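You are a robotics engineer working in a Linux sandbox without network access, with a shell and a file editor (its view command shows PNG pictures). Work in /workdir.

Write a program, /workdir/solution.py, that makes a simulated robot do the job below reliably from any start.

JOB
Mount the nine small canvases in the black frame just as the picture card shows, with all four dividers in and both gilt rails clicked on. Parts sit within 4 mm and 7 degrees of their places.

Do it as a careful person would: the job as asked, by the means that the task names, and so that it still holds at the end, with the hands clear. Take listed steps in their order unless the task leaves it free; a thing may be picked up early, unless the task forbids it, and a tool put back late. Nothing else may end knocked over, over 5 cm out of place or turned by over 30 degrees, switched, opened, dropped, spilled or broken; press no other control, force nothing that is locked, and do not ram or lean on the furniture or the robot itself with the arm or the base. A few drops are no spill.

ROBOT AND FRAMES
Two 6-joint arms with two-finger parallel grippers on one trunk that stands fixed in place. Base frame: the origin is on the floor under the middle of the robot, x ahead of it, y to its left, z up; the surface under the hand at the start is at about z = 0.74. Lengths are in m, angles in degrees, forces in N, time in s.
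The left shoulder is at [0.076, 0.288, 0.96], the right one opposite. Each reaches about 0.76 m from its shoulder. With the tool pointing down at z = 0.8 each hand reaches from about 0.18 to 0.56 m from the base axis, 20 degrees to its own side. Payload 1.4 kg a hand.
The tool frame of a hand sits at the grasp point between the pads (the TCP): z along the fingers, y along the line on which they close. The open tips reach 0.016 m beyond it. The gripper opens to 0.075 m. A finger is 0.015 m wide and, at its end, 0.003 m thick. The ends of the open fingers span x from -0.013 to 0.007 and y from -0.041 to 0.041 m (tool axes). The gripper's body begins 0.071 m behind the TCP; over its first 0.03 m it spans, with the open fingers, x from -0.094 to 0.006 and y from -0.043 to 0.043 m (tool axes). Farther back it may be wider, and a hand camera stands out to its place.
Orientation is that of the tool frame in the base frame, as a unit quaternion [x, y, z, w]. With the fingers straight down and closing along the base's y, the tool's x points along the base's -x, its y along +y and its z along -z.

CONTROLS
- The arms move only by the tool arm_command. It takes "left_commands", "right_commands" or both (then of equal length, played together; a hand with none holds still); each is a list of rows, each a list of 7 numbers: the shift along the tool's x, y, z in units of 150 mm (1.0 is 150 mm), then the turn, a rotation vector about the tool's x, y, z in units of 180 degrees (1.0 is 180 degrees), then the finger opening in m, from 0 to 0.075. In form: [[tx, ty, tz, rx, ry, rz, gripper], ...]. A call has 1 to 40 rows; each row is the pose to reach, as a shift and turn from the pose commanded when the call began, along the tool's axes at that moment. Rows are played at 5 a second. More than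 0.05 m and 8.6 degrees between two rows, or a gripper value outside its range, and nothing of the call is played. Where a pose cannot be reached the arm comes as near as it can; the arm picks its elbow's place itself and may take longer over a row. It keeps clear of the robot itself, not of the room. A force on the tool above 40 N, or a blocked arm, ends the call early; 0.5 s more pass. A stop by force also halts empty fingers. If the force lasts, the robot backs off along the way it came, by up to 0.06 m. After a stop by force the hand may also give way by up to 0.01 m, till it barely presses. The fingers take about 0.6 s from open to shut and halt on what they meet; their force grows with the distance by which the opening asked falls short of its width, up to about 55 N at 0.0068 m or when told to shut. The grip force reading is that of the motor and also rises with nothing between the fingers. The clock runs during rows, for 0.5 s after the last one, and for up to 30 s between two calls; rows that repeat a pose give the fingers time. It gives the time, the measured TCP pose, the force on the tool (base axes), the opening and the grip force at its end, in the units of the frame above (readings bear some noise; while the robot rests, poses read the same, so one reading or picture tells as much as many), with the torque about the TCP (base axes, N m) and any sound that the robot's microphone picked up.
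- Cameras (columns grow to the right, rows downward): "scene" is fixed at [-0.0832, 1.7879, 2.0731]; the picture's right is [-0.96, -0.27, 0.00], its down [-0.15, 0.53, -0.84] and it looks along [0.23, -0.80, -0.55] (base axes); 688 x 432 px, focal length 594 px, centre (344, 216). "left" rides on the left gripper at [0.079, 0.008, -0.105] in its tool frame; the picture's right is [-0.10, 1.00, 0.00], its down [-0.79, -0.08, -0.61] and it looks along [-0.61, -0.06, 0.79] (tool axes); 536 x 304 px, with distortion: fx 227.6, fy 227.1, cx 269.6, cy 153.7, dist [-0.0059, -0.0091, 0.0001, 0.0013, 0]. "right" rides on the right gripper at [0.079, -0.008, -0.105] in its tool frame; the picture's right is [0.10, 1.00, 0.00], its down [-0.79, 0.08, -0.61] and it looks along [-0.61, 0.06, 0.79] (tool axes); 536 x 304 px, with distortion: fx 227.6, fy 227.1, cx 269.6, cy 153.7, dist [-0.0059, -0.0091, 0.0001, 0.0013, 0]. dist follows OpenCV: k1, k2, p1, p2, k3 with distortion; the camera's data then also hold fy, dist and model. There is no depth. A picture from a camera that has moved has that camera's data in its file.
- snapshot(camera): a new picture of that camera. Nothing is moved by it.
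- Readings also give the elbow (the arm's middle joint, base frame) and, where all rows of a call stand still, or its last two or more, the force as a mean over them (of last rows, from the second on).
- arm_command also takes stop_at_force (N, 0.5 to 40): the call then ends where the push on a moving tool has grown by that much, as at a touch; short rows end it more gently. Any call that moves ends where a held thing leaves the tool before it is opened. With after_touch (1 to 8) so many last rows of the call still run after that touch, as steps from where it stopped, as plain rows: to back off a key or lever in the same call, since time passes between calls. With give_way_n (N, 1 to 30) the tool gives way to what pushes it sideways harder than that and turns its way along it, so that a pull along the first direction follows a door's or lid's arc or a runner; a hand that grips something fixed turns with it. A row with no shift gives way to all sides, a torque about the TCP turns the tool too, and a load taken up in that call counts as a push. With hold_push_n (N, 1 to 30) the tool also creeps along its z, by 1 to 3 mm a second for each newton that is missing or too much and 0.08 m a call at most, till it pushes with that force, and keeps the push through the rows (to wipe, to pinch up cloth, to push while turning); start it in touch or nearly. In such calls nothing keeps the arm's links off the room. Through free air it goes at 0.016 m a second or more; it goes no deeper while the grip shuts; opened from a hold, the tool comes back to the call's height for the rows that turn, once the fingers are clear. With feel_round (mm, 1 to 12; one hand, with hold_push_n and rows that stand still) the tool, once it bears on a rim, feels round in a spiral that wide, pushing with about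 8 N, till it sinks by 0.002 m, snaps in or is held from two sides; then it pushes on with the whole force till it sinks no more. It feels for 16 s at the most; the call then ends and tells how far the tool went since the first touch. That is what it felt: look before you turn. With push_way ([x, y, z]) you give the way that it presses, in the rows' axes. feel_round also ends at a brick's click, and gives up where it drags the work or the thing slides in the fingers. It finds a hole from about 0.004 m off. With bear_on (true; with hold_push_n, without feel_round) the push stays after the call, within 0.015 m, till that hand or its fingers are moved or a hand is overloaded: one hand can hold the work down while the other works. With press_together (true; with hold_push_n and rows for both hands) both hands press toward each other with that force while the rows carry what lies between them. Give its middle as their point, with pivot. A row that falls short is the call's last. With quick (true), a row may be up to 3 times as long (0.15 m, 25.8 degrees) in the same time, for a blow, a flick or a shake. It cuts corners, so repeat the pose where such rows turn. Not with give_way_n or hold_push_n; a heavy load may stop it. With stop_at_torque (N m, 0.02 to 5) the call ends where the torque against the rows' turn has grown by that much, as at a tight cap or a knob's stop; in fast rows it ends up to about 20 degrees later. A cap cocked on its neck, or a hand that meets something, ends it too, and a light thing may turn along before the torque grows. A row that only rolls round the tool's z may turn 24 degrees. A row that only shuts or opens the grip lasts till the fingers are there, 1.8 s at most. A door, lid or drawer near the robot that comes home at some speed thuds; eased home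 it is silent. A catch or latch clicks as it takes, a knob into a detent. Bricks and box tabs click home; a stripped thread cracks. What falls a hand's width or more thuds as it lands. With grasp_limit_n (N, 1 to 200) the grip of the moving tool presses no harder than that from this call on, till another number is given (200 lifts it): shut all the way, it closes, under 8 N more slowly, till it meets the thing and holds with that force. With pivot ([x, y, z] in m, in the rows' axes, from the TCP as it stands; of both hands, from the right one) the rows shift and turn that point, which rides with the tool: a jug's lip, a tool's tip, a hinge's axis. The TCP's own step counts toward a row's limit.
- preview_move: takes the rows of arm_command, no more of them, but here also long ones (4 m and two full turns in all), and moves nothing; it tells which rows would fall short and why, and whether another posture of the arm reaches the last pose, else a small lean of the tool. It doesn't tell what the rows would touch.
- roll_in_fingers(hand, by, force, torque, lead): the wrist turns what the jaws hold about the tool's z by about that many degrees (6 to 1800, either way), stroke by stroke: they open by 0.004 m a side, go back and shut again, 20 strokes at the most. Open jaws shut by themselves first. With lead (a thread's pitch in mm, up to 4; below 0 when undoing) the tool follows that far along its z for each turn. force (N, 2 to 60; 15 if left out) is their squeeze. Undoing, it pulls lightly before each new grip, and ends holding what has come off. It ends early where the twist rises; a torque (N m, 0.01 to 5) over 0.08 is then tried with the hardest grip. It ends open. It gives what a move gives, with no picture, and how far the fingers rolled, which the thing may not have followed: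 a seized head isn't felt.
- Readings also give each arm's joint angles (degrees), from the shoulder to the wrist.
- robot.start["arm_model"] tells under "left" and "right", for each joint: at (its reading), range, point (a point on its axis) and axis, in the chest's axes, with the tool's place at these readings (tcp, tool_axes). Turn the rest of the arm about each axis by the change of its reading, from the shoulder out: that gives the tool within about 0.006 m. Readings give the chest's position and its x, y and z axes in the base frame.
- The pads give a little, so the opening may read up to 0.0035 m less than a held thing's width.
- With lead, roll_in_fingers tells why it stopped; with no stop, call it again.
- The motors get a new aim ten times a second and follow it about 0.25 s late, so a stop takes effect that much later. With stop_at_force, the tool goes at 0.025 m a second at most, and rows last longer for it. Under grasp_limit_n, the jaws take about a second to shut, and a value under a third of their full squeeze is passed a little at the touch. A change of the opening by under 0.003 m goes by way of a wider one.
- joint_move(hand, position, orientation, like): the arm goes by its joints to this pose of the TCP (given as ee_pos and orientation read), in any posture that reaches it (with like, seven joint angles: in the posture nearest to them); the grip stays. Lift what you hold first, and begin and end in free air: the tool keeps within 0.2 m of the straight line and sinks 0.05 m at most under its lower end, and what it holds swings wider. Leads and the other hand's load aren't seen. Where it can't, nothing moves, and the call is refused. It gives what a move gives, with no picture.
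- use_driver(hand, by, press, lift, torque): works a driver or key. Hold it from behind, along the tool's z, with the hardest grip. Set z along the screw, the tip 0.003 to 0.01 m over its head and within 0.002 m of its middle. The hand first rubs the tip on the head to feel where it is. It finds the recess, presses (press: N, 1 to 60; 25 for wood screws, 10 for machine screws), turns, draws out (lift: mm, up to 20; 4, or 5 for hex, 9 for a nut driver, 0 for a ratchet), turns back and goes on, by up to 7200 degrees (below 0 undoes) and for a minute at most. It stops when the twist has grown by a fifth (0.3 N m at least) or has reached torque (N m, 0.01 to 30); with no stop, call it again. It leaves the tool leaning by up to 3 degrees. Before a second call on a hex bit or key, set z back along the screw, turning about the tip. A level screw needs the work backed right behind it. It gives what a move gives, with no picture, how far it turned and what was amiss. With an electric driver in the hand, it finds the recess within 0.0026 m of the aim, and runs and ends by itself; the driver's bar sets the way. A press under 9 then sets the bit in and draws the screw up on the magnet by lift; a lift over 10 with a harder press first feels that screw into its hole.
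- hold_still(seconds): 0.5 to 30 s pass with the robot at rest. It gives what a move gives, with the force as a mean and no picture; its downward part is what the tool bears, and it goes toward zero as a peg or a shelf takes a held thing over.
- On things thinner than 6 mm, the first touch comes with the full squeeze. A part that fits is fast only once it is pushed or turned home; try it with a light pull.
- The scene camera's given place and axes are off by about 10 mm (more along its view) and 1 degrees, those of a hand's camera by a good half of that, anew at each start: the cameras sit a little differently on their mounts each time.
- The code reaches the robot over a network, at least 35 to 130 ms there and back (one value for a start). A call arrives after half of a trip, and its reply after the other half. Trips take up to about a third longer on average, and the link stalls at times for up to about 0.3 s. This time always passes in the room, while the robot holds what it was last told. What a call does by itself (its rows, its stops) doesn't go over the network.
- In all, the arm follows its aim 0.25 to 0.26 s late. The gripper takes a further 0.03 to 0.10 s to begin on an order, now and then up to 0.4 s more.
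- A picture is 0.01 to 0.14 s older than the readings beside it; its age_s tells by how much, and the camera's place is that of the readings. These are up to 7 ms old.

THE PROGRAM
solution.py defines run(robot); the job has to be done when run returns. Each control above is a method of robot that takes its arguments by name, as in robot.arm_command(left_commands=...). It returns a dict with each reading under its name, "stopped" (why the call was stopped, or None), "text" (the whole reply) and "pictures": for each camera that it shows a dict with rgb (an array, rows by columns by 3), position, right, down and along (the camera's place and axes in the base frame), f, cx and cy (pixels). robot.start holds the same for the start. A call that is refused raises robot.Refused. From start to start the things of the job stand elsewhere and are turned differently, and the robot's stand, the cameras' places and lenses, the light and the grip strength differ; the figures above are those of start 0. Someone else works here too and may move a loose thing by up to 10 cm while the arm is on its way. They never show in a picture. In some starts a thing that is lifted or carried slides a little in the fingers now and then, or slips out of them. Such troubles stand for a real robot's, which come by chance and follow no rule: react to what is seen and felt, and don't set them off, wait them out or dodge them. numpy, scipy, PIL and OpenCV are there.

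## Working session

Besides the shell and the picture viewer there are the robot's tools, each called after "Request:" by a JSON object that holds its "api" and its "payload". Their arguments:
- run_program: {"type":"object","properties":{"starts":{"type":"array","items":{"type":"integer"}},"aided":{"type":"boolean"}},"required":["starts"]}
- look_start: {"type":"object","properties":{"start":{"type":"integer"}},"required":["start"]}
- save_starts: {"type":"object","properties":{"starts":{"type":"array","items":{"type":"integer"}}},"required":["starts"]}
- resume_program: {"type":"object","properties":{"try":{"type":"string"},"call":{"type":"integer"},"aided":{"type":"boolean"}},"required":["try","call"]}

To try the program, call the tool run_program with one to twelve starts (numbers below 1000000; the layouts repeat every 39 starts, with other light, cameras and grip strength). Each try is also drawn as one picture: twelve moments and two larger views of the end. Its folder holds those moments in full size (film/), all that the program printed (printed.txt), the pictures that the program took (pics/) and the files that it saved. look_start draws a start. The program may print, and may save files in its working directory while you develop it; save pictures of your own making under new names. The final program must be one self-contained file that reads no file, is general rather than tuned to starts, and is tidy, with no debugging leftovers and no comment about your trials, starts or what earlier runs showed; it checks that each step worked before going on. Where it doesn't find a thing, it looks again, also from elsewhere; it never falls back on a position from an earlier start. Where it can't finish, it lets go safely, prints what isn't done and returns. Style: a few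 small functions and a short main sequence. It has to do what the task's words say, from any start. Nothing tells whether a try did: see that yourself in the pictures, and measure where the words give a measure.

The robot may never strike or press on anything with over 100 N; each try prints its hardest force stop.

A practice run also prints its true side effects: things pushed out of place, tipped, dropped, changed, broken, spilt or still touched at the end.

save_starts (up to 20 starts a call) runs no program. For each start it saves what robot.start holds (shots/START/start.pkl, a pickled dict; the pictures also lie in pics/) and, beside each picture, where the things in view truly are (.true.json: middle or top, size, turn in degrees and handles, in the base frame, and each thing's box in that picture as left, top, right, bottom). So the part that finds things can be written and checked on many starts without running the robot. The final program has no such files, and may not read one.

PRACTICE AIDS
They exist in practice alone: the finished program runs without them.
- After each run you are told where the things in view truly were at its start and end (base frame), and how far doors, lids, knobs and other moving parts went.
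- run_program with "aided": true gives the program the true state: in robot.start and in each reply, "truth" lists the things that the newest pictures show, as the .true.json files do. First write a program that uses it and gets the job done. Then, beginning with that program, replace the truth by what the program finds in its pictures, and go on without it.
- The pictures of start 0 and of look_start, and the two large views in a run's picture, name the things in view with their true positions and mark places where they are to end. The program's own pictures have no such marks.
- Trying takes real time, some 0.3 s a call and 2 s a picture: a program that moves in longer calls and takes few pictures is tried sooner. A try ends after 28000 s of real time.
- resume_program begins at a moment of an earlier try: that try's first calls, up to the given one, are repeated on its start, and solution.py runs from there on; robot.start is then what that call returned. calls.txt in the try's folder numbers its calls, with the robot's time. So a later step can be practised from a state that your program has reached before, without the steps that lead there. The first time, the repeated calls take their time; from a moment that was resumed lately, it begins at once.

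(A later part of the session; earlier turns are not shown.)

```bash
cd /workdir; cat src/60_job.py
```

```text
# ---------------------------------------------------------------- taking and setting down

class Hold:
    """A part in a hand. Facing turns its axes so that x points the way that the hand faces."""

    def __init__(self, arm, part, grip):
        self.arm, self.part, self.shape = arm, part, part.shape
        self.facing = turn(0, 0, 90 * round(yaw_of(grip) / 90))
        self.in_hand = inverse(grip)

    @property
    def pose(self):
        return self.arm.hand @ self.in_hand

    @property
    def gripped(self):
        return -0.003 < self.arm.gap - width(self.shape) < 0.0018

    def hand_for(self, T):
        return T @ inverse(self.in_hand)

    def between(self, A, B):
        """Shift and turn from one pose of the part to another, in the axes that the hand faces."""
        return to_vector(inverse(A @ self.facing) @ B @ self.facing)

    def spread(self, along, across, up, roll, pitch, yaw):
        if abs(self.facing[0, 0]) < 0.5:
            return across, along, up, pitch, roll, yaw
        return along, across, up, roll, pitch, yaw

    def see(self, view, others):
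        """Corrects how the part lies in the fingers from a picture."""
        shape = self.shape
        if not self.gripped:
            raise Trouble(f'the {shape.name} is not in the fingers')
        if shape in BARS:
            spread = self.spread(0.002, 0.001, 0.0003, 0.3, 0.3, 1)
            seen, quality = view.fit(shape, self.pose, spread, others, (8, 5, 3, 2, 2))
            slid, ends = view.slide(shape, seen, 0.012, 0, others)
            if ends > view.slide(shape, seen, 0.0015, 0, others)[1] + 0.15:
                say('    slid %.2f' % ends, mm(inverse(seen) @ slid)[1])  # DEV
                seen, quality = view.fit(shape, slid, spread, others, (4, 3, 2, 2))
        else:
            spread = self.spread(0.002, 0.001, 0.001, 0.5, 1.5, 1)
            nudges = [shift(*x * self.facing[:3, 0]) for x in (-0.016, -0.008, 0.008, 0.016)]
            seen, quality = view.seek(shape, self.pose, spread, others, nudges, 0.4)
        say('    held %.2f' % quality, mm(inverse(self.pose @ self.facing) @ seen @ self.facing), truth_of(view, self.shape, seen @ self.facing), 'n', view.n)  # DEV
        if quality > 0.4:
            self.in_hand = inverse(view.hand) @ seen
        self.arm.load = apply(self.in_hand, outline(shape))

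    def level(self):
        """Takes the part to have turned level between the pads, as it does when pressed down."""
        hand = self.arm.hand
        about = levelled(hand, hand[2, 3] - 0.012)
        pitch = to_vector(inverse(about) @ self.pose @ self.facing)[4]
        self.in_hand = inverse(hand) @ about @ turn(0, -pitch, 0) @ inverse(about) @ self.pose


def release(bench):
    """Opens the fingers a little and lifts them off the part."""
    hold, bench.hold = bench.hold, None
    arm, hold.arm.load = hold.arm, np.zeros((0, 3))
    if hold.part.pose is not None:
        hold.part.pose = hold.pose
    arm.fingers(max(width(hold.shape), arm.gap) + 0.006)
    say('    opened', bench.sounds[-2:]) if hold.shape is RAIL else 0  # DEV
    arm.move(LIFT @ arm.goal)


def see_loose(bench, view, part):
    """Corrects a loose part's pose from close by; one that is not there becomes a missing one."""
    shape, scene, trusted, part.just_found = part.shape, bench.scene(part), part.just_found, False
    if shape in BARS:
        seen, quality = fit_bar(view, shape, part.pose, 0.004 if part.askew else 0.015, scene)
        if not part.askew:
            quality = min(quality, 0.25 + view.slide(shape, seen, 0.003, 0.0015, scene)[1])
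    else:
        steps, spread = np.linspace(-0.02, 0.02, 5), (0.01, 0.01, 0.005, 0.5, 0.5, 4)
        nudges = [shift(x, y, 0) for x in steps for y in steps]
        seen, quality = view.seek(shape, part.pose, spread, scene, nudges, 0.7)
        motifs = motif_turns(view, shape, seen) + [0.25, 0, 0, 0]
        seen, quality = seen @ turn(0, 0, 90 * motifs.argmax()), min(quality, 0.15 + motifs.max())
    say('    loose %.2f' % quality, mm(inverse(part.pose) @ seen), 'ends %.2f' % view.slide(part.shape, seen, 0.003, 0.0015, bench.scene(part))[1] if part.shape in BARS else motifs, truth_of(view, part.shape, seen), 'n', view.n)  # DEV
    clear = shape in DIVIDERS and quality > 0.5 and not part.askew
    kind = divider_kind(view, seen) if clear else shape
    others = [other for other in bench.loose(part) if other.shape is kind and kind is not shape]
    if others:
        say('  WRONG KIND')  # DEV
        bench.forget_like(part)
        others[0].pose, others[0].askew = seen, False
    elif quality > 0.45:
        part.pose = seen
    elif not trusted:
        bench.forget_like(part)
    return part.pose is not None


def close_in(bench, hold, grip):
    """Lowers the open fingers round a part by sight."""
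    arm, part, spread = hold.arm, hold.part, (0.003, 0.003, 0.002, 0.3, 0.3, 2)
    for _ in range(2):
        arm.settle(levelled(part.pose, part.pose[2, 3]) @ grip, 0.0015)
        view = arm.look()
        seen, quality = view.fit(part.shape, part.pose, spread, bench.scene(part), (6, 4, 2, 2))
        part.pose = seen if quality > 0.4 else part.pose
        miss = hold.between(hold.pose, part.pose)
        say('    at %.2f' % quality, mm(from_vector(miss)), truth_of(view, part.shape, part.pose), 'n', view.n)  # DEV
        if np.abs(miss[:3]).max() < 0.003:
            return
    if miss[2] < -0.005:
        raise Trouble(f'the fingers do not get round the {part.shape.name}')


def opening_for(bench, part, hand):
    """The widest opening at which the fingers get round a part without meeting its neighbours."""
    openings = width(part.shape) + np.array([0.018, 0.012, 0.007])
    depths = [intrusion(hand, hand_points(opening), bench.beside(part)) for opening in openings]
    return openings[np.argmin(np.maximum(depths, -0.003))]


def pick(bench, arm, part, grip):
    """Takes a part and lifts it; tells whether it lay where it was thought."""
    TAG[0] = 'pick ' + part.shape.name  # DEV
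    deeper = min(0.004 + 0.004 * part.misses, 0.014) if part.askew else 0.0015 * (part.misses > 0)
    planned, grip = part.pose, shift(0, 0, -deeper) @ grip
    is_divider = part.shape.upright in DIVIDERS
    bench.use(arm).opening = OPEN if is_divider else opening_for(bench, part, planned @ grip)
    arm.travel(LIFT @ planned @ grip)
    if (not see_loose(bench, arm.look(), part) or distance(part.pose, planned) > 0.015
            or np.abs(part.pose - planned)[:2, :2].max() > 0.15):
        return False
    if is_divider:
        arm.fingers(opening_for(bench, part, part.pose @ grip))
    hold = Hold(arm, part, grip)
    if part.askew:
        hand = levelled(part.pose, (part.pose @ grip)[2, 3] - grip[2, 3]) @ grip
        arm.settle(shift(0, 0, 0.016 + deeper) @ hand, 0.0015)
        arm.move(hand, 0.004)
    else:
        close_in(bench, hold, grip)
    kept = from_vector(hold.between(hold.pose, part.pose) * [1, 0, 1, 0, 1, 0])
    hold.in_hand, bench.hold = inverse(grip) @ hold.facing @ kept @ inverse(hold.facing), hold
    arm.fingers(0)
    say('    gap %.1f' % (arm.gap * 1000))  # DEV
    if not hold.gripped:
        part.misses += 1
        raise Trouble(f'the fingers missed the {part.shape.name}')
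    arm.move(LIFT @ arm.goal)
    hold.see(arm.look(), bench.scene(part))
    return True


def line_up(bench, place, tolerance):
    """Brings the held part to a pose in the frame by sight; tells whether the frame was there."""
    hold, arm = bench.hold, bench.hold.arm
    for _ in range(4):
        view = arm.look()
        if not bench.see_frame(view, [(hold.shape, hold.pose)]):
            return False
        hold.see(view, [(bench.body, bench.frame)])
        miss = to_vector(inverse(bench.frame @ place) @ hold.pose)
        say('   line up', _, mm(from_vector(miss)))  # DEV
        at_ends = abs(np.radians(miss[5])) * hold.shape.half[1]
        if max(np.hypot(*miss[:2]), at_ends) < tolerance and abs(miss[2]) < 0.002:
            break
        arm.settle(hold.hand_for(bench.frame @ place), 0.6 * tolerance)
    return True


def best_spot(bench):
    """The free spot on the bench that the held part is most easily set down on."""
    hold = bench.hold
    spots = np.array([T for T in bench.free_spots(hold.part) if T[2, 3] < BENCH + 0.008])
    ways = np.linalg.norm(spots[:, :3, 3] - hold.pose[:3, 3], axis=1)
    return spots[np.argmin(effort(hold.arm, hold.hand_for(spots)) + 5 * ways)]


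def set_down(bench, spot):
    """Sets the held part down on the bench or the frame's rim."""
    hold, arm, part = bench.hold, bench.hold.arm, bench.hold.part
    TAG[0] = 'set down ' + hold.shape.name  # DEV
    arm.travel(hold.hand_for(LIFT @ spot))
    if spot[2, 3] > BENCH + 0.008:
        place = inverse(bench.frame) @ spot
        if not line_up(bench, shift(0, 0, 0.008) @ place, 0.002):
            bench.find_frame_again(arm)
            set_down(bench, best_spot(bench))
            return
        spot = bench.frame @ place
    else:
        arm.settle(hold.hand_for(shift(0, 0, 0.008) @ spot), 0.003)
    down = hold.hand_for(spot)
    press = shift(*arm.pressed(down))
    rows = arm.path(arm.goal, press @ press @ down, 0.002)
    arm.play(stirred(rows, [0.003] * len(rows)) + [press @ down] * 2)
    say('   set down', mm(inverse(spot) @ hold.pose))  # DEV
    too_high = hold.pose[2, 3] > spot[2, 3] + 0.008
    release(bench)
    part.pose, part.askew, part.misses = levelled(part.pose, spot[2, 3]), False, 0
    if too_high:
        bench.fixed.append((levelled(spot, BENCH), np.array([0.01, 0.01]), 0.005))
        bench.forget(part)


def plan_meeting(hold, taker):
    """Where a held bar is best offered to the other hand, and that hand's grip on its free end
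    from the side that belongs on top."""
    end = -0.045 * np.sign(inverse(hold.in_hand)[1, 3])
    options = [shift(0, end - G[1, 3], -0.004) @ G for G in grips(hold.shape.upright)]
    places = np.array([flat(x, 0, BENCH + 0.17, yaw) @ turn(0, roll, 0) for x in (0.36, 0.41, 0.46)
                       for yaw in range(0, 360, 15) for roll in (-90, -45, 45, 90)])
    hands = np.array([places @ hold.shape.roll @ G for G in options])
    cost = sum(effort(arm, T) + 100 * (arm.side * T[..., 1, 2] > -0.5) for arm, T in (
        (hold.arm, hold.hand_for(places)), (taker, hands), (taker, hands @ BACK)))
    k, place = np.unravel_index(cost.argmin(), cost.shape)
    say('   meeting %.1f' % cost.min(), mm(places[place]), joints(hold.arm.base, hold.hand_for(places[place])), joints(taker.base, hands[k, place]))  # DEV
    if cost.min() > 100:
        raise Trouble(f'the hands find no place to turn a {hold.shape.name} over')
    return places[place], options[k]


def turn_over(bench):
    """Passes a bar that lay on its side or back to the other hand, which sets it down upright."""
    hold, part, bar = bench.hold, bench.hold.part, bench.hold.shape.upright
    TAG[0] = 'turn over ' + hold.shape.name  # DEV
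    empty, = set(bench.arms) - {hold.arm}
    place, grip = plan_meeting(hold, empty)
    hold.arm.travel(hold.hand_for(place))
    hand, empty.opening, bench.busy = hold.pose @ hold.shape.roll @ grip, 0.05, set(bench.arms)
    try:
        empty.travel(hand @ BACK)
        empty.settle(hand, 0.002)
        peek(empty, hold)  # DEV
        empty.fingers(0)
        say('   taken %.1f' % (1000 * empty.gap))  # DEV
        if abs(empty.gap - width(bar)) > 0.003:
            raise Trouble(f'the other hand missed the {bar.name}')
        part.shape, hold.arm.load = bar, np.zeros((0, 3))
        bench.hold, empty = Hold(empty, part, grip), hold.arm
    finally:
        empty.fingers(0.04)
        empty.move(empty.goal @ BACK)
        bench.use(bench.hold.arm)
    peek(bench.hold.arm, bench.hold)  # DEV
    set_down(bench, best_spot(bench))


def let_go(bench):
    """After trouble: sets down what is still held and lifts the empty hand. A part that was in
    the fingers has to be looked for."""
    hold = bench.hold
    if hold and hold.gripped:
        with contextlib.suppress(Trouble, Lost):
            hold.arm.move(hold.arm.within(LIFT @ hold.arm.goal))
            set_down(bench, best_spot(bench))
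    if bench.hold:
        hold.part.pose = hold.pose
        bench.forget(hold.part)
        with contextlib.suppress(Trouble):
            release(bench)
    for arm in bench.busy:
        with contextlib.suppress(Trouble):
            arm.move(arm.within(shift(0, 0, max(BENCH + 0.1 - arm.hand[2, 3], 0)) @ arm.hand))


# ---------------------------------------------------------------- bringing things within reach

def hook_pose(bench, arm, part):
    """The shut fingers over a canvas's far edge, or on its top where they get no farther, as
    steeply as the arm's reach allows; and the pull that brings the canvas nearer."""
    out = unit((part.pose[:3, 3] - arm.base) * [1, 1, 0])
    beyond = part.shape.half[0] / np.abs(out @ part.pose[:3, :2]).max() + 0.009
    tip = part.pose[:3, 3] + beyond * out + (0, 0, part.shape.height - 0.003)
    bearing = np.degrees(np.arctan2(out[1], out[0]))
    choices = np.array(list(itertools.product(range(-20, 21, 10), range(30, 70, 3), (95, -95),
                                              (0, 0.003, 0.006, 0.03, 0.036, 0.042, 0.05))))
    hands = np.array([tip_at(tip - short * out,
                             hand_at(0, 0, 0, bearing + yaw, lean) @ turn(0, 0, roll))
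                      for yaw, lean, roll, short in choices])
    obstacles, spare = bench.obstacles(part) + [(flat(0, 0, BENCH, 0), 9, 0.01)], arm.reaches(hands)
    cost = (np.maximum(9 - spare, 0) + 200 * (spare < 3.5) + np.abs(choices) @ (0.1, 0.05, 0, 1500)
            + 100 * (intrusion(hands, hand_points(0)[-12:], obstacles) > 0)
            + 500 * np.maximum(0.01 - arm.rooms(hands)[1], 0))
    say('   fetch', mm(part.pose), cost.min(), choices[cost.argmin()], arm.reaches(hands[cost.argmin()]), arm.rooms(hands[cost.argmin()]))  # DEV
    return hands[cost.argmin()], shift(*-0.05 * out)


def fetch(bench, part):
    """Draws a canvas that is too far to grasp a little nearer."""
    TAG[0] = 'fetch ' + part.shape.name  # DEV
    arm = bench.use(min(bench.arms, key=lambda arm: np.linalg.norm(part.pose[:3, 3] - arm.base)))
    arm.opening, planned = 0, part.pose
    arm.travel(arm.within(LIFT @ hook_pose(bench, arm, part)[0], 4))
    if not see_loose(bench, arm.look(), part) or distance(part.pose, planned) > 0.025:
        return
    hand, pull = hook_pose(bench, arm, part)
    arm.settle(shift(0, 0, 0.012) @ hand, 0.003)
    on_top = distance(hand @ shift(0, 0, TIP), part.pose) < 0.02
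    down = shift(*(3 if on_top else 1.5) * arm.pressed(pull @ hand)) @ hand
    arm.play(arm.path(arm.goal, down, 0.006) + [down] * 2 + arm.path(down, pull @ down, 0.005))
    arm.move(LIFT @ pull @ hand)
    part.pose = pull @ part.pose


def way_for_frame(bench):
    """The way that the frame is best slid along, or None, and the parts that lie in that way."""
    frame, ideal, points = bench.frame, max(0.38, bench.edge + 0.11), outline(FRAME)

    def awkward(T):
        ahead = T[0, 3] - ideal
        return (ahead / (0.025 if ahead < 0 else 0.04)) ** 2 + abs(T[1, 3] + 0.01) / 0.1

    options = [(awkward(frame) - 1, None, [])]
    for x, y in itertools.product((-0.02, -0.01, 0, 0.02, 0.05), np.arange(-0.06, 0.061, 0.02)):
        way = np.array([shift(share * (ideal + x - frame[0, 3]), share * y, 0) @ frame
                        for share in np.linspace(0.3, 1, 5)])
        blocking = [part for part in bench.loose() if part.pose[2, 3] < BENCH + 0.007
                    and intrusion(way, points, [block(part.shape, part.pose)]).max() > -0.008]
        if intrusion(way, points, bench.fixed).max() < -0.008:
            options.append((awkward(way[-1]) + 0.7 * len(blocking), way, blocking))
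    return min(options, key=lambda option: option[0])[1:]


def slide_frame(bench, target):
    """Grips the frame's rim and slides the frame to a target."""
    TAG[0] = 'draw frame'  # DEV
    planned, opening = bench.frame, width(FRAME) + 0.014
    cost, arm, grip, _, _ = plan_hop(bench.arms, FRAME, planned, [target], [], bench.obstacles(),
                                     bench.slides - 1)
    say('   slide %.1f' % cost, arm.name, mm(grip))  # DEV
    if cost == np.inf:
        return
    bench.use(arm).opening = opening
    arm.travel(LIFT @ planned @ grip)
    if bench.see_frame(arm.look()) and distance(bench.frame, planned) < 0.02:
        arm.settle(levelled(bench.frame, bench.frame[2, 3]) @ grip, 0.002)
        arm.fingers(0)
        in_hand, way = inverse(arm.hand) @ bench.frame, (target - planned)[:3, 3]
        try:
            arm.play([shift(*share * way) @ arm.goal for share in (*np.linspace(0, 1, 25), 1, 1)])
        finally:
            arm.fingers(opening)
            bench.frame = levelled(arm.hand @ in_hand, BENCH)
            arm.move(LIFT @ arm.goal)
    if not bench.see_frame(arm.look()):
        bench.find_frame_again(arm)


# ---------------------------------------------------------------- mounting and checking

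# A stroke is a list of (rows, across, height over the rim, roll, pitch, push, stir, sweep) in mm,
# degrees and N. A divider dips one lower edge into its slots and is led against their walls.
DIVIDER_STROKE = (
    (0, -2, 5, 10, 0, 0, 3, 0), (6, -2, -1, 10, 1.2, 0.5, 3, 0), (7, -2, -2, 10, 1.8, 1.5, 2, 3.5),
    (7, -2, -3, 10, 0.8, 2, 2, 3.5), (12, 5, -5, 10, 1.8, 2, 2, 3.5), (9, 2, -8, 2, 3.5, 2.5, 3, 3),
    (6, 0, -10, 0, 4.5, 3, 3, 0), (3, 0, -10, 0, 4.5, 2, 0, 0))
CANVAS_STROKE = (
    (0, 0, 4, 0, 0, 0, 3, 0), (9, 0, -3, 0, 0, 0, 4, 0), (9, 0, -10, 0, 0, 1.5, 5, 0),
    (3, 0, -10, 0, 0, 1, 0, 0))
RAIL_STROKE = (
    (0, 0, 4, 0, 0, 0, 3, 0), (9, 0, -2, 0, 0.7, 0, 4, 0), (12, 0, -7, 0, 1.5, 1.5, 5, 2),
    (9, 0, -7, 0, 2, 8, 4, 0), (3, 0, -7, 0, 2, 8, 0, 0), (3, 0, -7, 0, 2, 1, 0, 0))
# For each shape: the height of the rim, the height under which the part has gone in, the stroke.
STROKES = {SHORT: (0.01, 0.009, DIVIDER_STROKE), LONG: (0.005, 0.0045, DIVIDER_STROKE),
           RAIL: (0.007, 0.0032, RAIL_STROKE),
           **dict.fromkeys(CANVASES, (0.01, 0.0045, CANVAS_STROKE))}


def stroke(bench, place):
    """The held part's way into its place, in the frame's axes, with each row's push and stir."""
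    hold, shape = bench.hold, bench.hold.shape
    rim, _, keys = STROKES[shape]
    rows = np.concatenate([np.linspace(a[1:], b[1:], b[0] + 1)[:-1]
                           for a, b in zip(keys, keys[1:])])
    wall = np.sign(apply(inverse(bench.frame @ place @ hold.facing), hold.arm.base)[1])
    pivot = shift(inverse(hold.in_hand @ hold.facing)[0, 3], wall * shape.half[0],
                  0.005 * (shape is LONG))
    way = [place @ hold.facing
           @ shift(sweep / 1000 * np.sin(k * 0.9), wall * across / 1000, max(rim + up / 1000, 0))
           @ pivot @ turn(-wall * roll, pitch, 0) @ inverse(pivot) @ inverse(hold.facing)
           for k, (across, up, roll, pitch, _, _, sweep) in enumerate(rows)]
    return way, rows[:, 4], rows[:, 5] / 1000


def jog(hold, seat):
    """Shoves a divider to and fro between loose fingers, so that a raised end drops in."""
    arm = hold.arm
    arm.goal, arm.trim = arm.hand, np.zeros(6)
    arm.fingers(width(hold.shape) + 0.0016)
    rows = [hold.hand_for(seat @ shift(x, 0, 0.003))
            for x in 0.0055 * np.sin(np.linspace(0, 2 * np.pi, 34))]
    arm.play(stirred(rows, [0.002] * len(rows)))


def insert(bench, place):
    """Lines the held part up with its place and works it in; tells whether it went down."""
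    hold, arm, clicks = bench.hold, bench.hold.arm, bench.clicks
    TAG[0] = 'insert ' + hold.shape.name  # DEV
    rim, entered, _ = STROKES[hold.shape]
    way, pushes, stirs = stroke(bench, place)
    arm.travel(hold.hand_for(LIFT @ bench.frame @ place))
    for attempt in range(3):
        if attempt:
            arm.move(hold.hand_for(shift(0, 0, 0.006) @ bench.frame @ way[0]))
        if not line_up(bench, way[0], 0.0007):
            arm.move(LIFT @ arm.goal)
            bench.find_frame_again(arm)
            return False
        give = arm.pressed(arm.hand)
        hands = [shift(*push * give) @ hold.hand_for(bench.frame @ T)
                 for T, push in zip(way, pushes)]
        arm.play(stirred(hands, stirs * (1 + attempt / 2)))
        hold.level()
        view = arm.look()
        bench.see_frame(view, [(hold.shape, hold.pose)])
        height = hold.between(bench.frame @ place, hold.pose)[2]
        say('   stroke', attempt, mm(from_vector(hold.between(bench.frame @ place, hold.pose))), bench.sounds, truth_in_frame(view, hold.shape, place), 'n', view.n)  # DEV
        if hold.shape in DIVIDERS and 0.2 * rim < height < entered:
            jog(hold, bench.frame @ place)
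        if height < entered or bench.clicks > clicks:
            return True
        if hold.shape is RAIL:
            hold.in_hand = hold.in_hand @ shift(0, 0, np.clip(rim - height, -0.004, 0.002))
    arm.move(LIFT @ arm.goal)
    return False


def press_home(bench, place, clicks):
    """Presses on a rail with the shut fingers until that many rails are clicked on."""
    TAG[0] = 'press'  # DEV
    for push in (8, 14):
        if bench.clicks >= clicks:
            return
        seat = bench.frame @ place
        arm, grip = min(itertools.product(bench.arms, grips(RAIL)), key=lambda choice:
                        effort(choice[0], seat @ choice[1]) - (choice[0] in bench.busy))
        bench.use(arm).opening = 0
        arm.travel(LIFT @ seat @ grip)
        if not bench.see_frame(arm.look(), [(RAIL, seat)]):
            bench.find_frame_again(arm)
            continue
        top = shift(0, 0, 0.008) @ bench.frame @ place @ grip
        arm.settle(shift(0, 0, 0.008) @ top, 0.002)
        forces = np.r_[np.linspace(0, push, 12), [push] * 4, np.linspace(push, 0, 4)]
        rows = [shift(*force * arm.pressed(top)) @ top for force in forces]
        arm.play(stirred(rows, [0.002] * len(rows)))
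        say('   pressed', push, bench.sounds, mm(inverse(top) @ arm.hand))  # DEV
        arm.move(LIFT @ top)


def side_views(bench, place, points):
    """Two pictures of a place in the frame from either side, each with the frame's pose in it."""
    views = []
    for side in (1, -1):
        view = bench.check_frame(apply(place, points), from_side(bench.frame @ place, side))
        views.append((view, bench.frame))
    return views


def sits(bench, shape, place, views):
    """Whether a part sits in its place. An end that lies too high shows off to either side."""
    ends = np.array([(0, y, shape.height) for y in (-shape.half[1], shape.half[1])])
    offsets, slopes, qualities, motifs = [], [], [], []
    for view, frame in views:
        seat, spread = frame @ place, (0.004, 0.003, 0.0001, 0.05, 0.05, 3)
        seen, quality = view.fit(shape, seat, spread, [(bench.body, frame)], (8, 5, 3, 2))
        points = apply(inverse(seat) @ seen, ends)
        rays = apply(inverse(seat), view.camera[:3, 3]) - points
        offsets.append(points - ends)
        slopes.append(rays / rays[:, 2:])
        qualities.append(quality)
        motifs.append(motif_turns(view, shape, seen) if shape in CANVASES else np.eye(4)[0])
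    apart, parallax = (slopes[0] - slopes[1])[:, 0], (offsets[1] - offsets[0])[:, 0]
    heights = parallax * apart / (apart ** 2 + 0.05)
    off, motifs = np.mean(offsets, 0) + np.mean(slopes, 0) * heights[:, None], np.max(motifs, 0)
    say('   sits', shape.name, np.ravel(qualities), motifs, 'apart %.2f' % apart.mean(), 'off', np.ravel(off * 1000).round(1), truth_in_frame(view, shape, place), 'n', view.n)  # DEV
    return (min(qualities) > 0.3 and np.mean(qualities) > 0.53
            and motifs[0] > max(0.15, *motifs[1:]) and heights.max() < 0.003
            and np.abs(off[:, 0]).max() < 0.0033 and abs(off[:, 1].mean()) < 0.0038)


def confirm(bench, part, place, clicked):
    """Looks whether a part sits in its place, and notes it as mounted or as lying askew."""
    TAG[0] = 'check ' + part.shape.name  # DEV
    bench.set_place(part, place)
    try:
        views = side_views(bench, place, outline(part.shape, 0.015))
    finally:
        bench.set_place(part, None)
    if sits(bench, part.shape, place, views) or clicked:
        bench.set_place(part, place)
    else:
        part.pose = bench.frame @ shift(0, 0, 0.002) @ place
        part.askew, part.failures = True, part.failures + 1


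def mount(bench, place):
    """Puts the held part in its place and checks it; one that does not go in is set aside."""
    part, clicks = bench.hold.part, bench.clicks
    if insert(bench, place):
        release(bench)
        if part.shape is RAIL:
            press_home(bench, place, clicks + 1)
        confirm(bench, part, place, bench.clicks > clicks)
    else:
        part.failures += 1
        set_down(bench, best_spot(bench))


def inspect(bench):
    """Presses home a rail that has come off its pins, and looks once more at the canvases and
    rails; those that do not sit count as loose again."""
    for place in bench.places[RAIL]:
        press_home(bench, place, 2)
    TAG[0] = 'inspect'  # DEV
    views = side_views(bench, pose(), WHOLE_FRAME)
    for part in bench.parts:
        if part.shape not in DIVIDERS:
            place = part.place
            bench.set_place(part, None)
            if sits(bench, part.shape, place, views):
                bench.set_place(part, place)
            else:
                confirm(bench, part, place, part.shape is RAIL and bench.clicks == 2)


# ---------------------------------------------------------------- the job

def open_places(bench, part):
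    """The places in the frame that are open for a part."""
    shape, yaws = part.shape.upright, (0, 180) if part.shape in BARS else (0,)
    taken = [other.place for other in bench.mounted() if other.shape is shape]
    return [place @ turn(0, 0, yaw) for place in bench.places[shape] for yaw in yaws
            if all(distance(place, other) > 0.01 for other in taken)]


def advance(bench, part, clear_of=()):
    """Moves a part once: into its place, or to where it lies flat, can be taken better or is
    clear of the frame's way."""
    checkpoint(bench, part)  # DEV
    bench.current, part.moves = part, part.moves + 1
    if part.moves > 24:
        raise Lost(f'a {part.shape.name} does not go into its place')
    spots, places = bench.free_spots(part, clear_of), open_places(bench, part)
    aside = part.askew or part.shape.tipped or len(clear_of)
    goals, stops = (spots, []) if aside else ([bench.frame @ place for place in places], spots)
    cost, arm, grip, target, final = plan_hop(bench.arms, part.shape, part.pose, goals, stops,
                                              bench.beside(part), part.failures)
    say('%.0f' % max(a.reply['time_s'] for a in bench.arms), 'PLAN', part.shape.name, '%.1f' % cost, arm.name, 'side %.0f lean %.0f' % (yaw_of(grip), 180 - tilt_of(grip)), mm(part.pose)[[0, 1, 2, 5]].round(), mm(target)[[0, 1, 2, 5]].round(), final and not aside, 'askew' * bool(part.askew))  # DEV
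    if cost > 16 and part.shape in CANVASES and part.pose[0, 3] > 0.46 and not aside:
        fetch(bench, part)
    elif cost == np.inf:
        raise Lost(f'no way is found to move a {part.shape.name}')
    elif pick(bench, arm, part, grip):
        if part.shape.tipped:
            turn_over(bench)
        elif aside or not final:
            set_down(bench, target)
        else:
            mount(bench, min(places, key=lambda T: np.abs(bench.frame @ T - target).sum()))


def next_part(bench):
    """What lies askew; then grey dividers, white ones, the canvases from near to far, rails."""
    def rank(part):
        return (not part.askew, {SHORT: 0, LONG: 1, RAIL: 3}.get(part.shape.upright, 2),
                part is not bench.current, np.linalg.norm(part.pose[:3, 3] - bench.right.base))
    return min(bench.loose(), key=rank)


def next_step(bench):
    """Moves a part, or the frame: till it holds a canvas, it is kept where both arms work well."""
    part, way, blocking = next_part(bench), None, []
    no_canvas = all(other.shape in BARS for other in bench.mounted())
    if no_canvas and bench.slides < 8 and not part.askew:
        way, blocking = way_for_frame(bench)
    if way is None:
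        advance(bench, part)
    elif blocking:
        say('CLEAR', mm(bench.frame), mm(way[-1]), [part.shape.name for part in blocking])  # DEV
        advance(bench, min(blocking, key=lambda part: part.pose[1, 3]), way)
    else:
        say('DRAW', mm(bench.frame), mm(way[-1]))  # DEV
        bench.current, bench.slides = None, bench.slides + 1
        slide_frame(bench, way[-1])


def prepare(bench):
    bench.calibrate_both()
    bench.read_card()
    bench.survey()


def assemble(bench):
    for _ in range(200):
        try:
            bench.locate()
            if not bench.loose():
                inspect(bench)
            if not bench.loose():
                return
            next_step(bench)
        except Trouble as trouble:
            print('A step is taken again:', trouble)
            say('  TROUBLE', trouble)  # DEV
            if bench.current:
                bench.current.failures += 1
            let_go(bench)


def tell(bench):
    left_out = [part.shape.name for part in bench.parts if part.place is None]
    if left_out or bench.clicks < 2:
        print(f"Not mounted: {', '.join(left_out) or 'none'}. Rails clicked on: {bench.clicks}.")
    else:
        print('All parts are mounted, and both rails are clicked on.')


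def run(robot):
    bench = Bench(robot)
    try:
        prepare(bench)
        assemble(bench)
    except (Trouble, Lost, robot.Refused) as reason:
        print('Stopped:', reason)
        let_go(bench)
    with contextlib.suppress(Trouble):
        bench.use(None)
    tell(bench)
```

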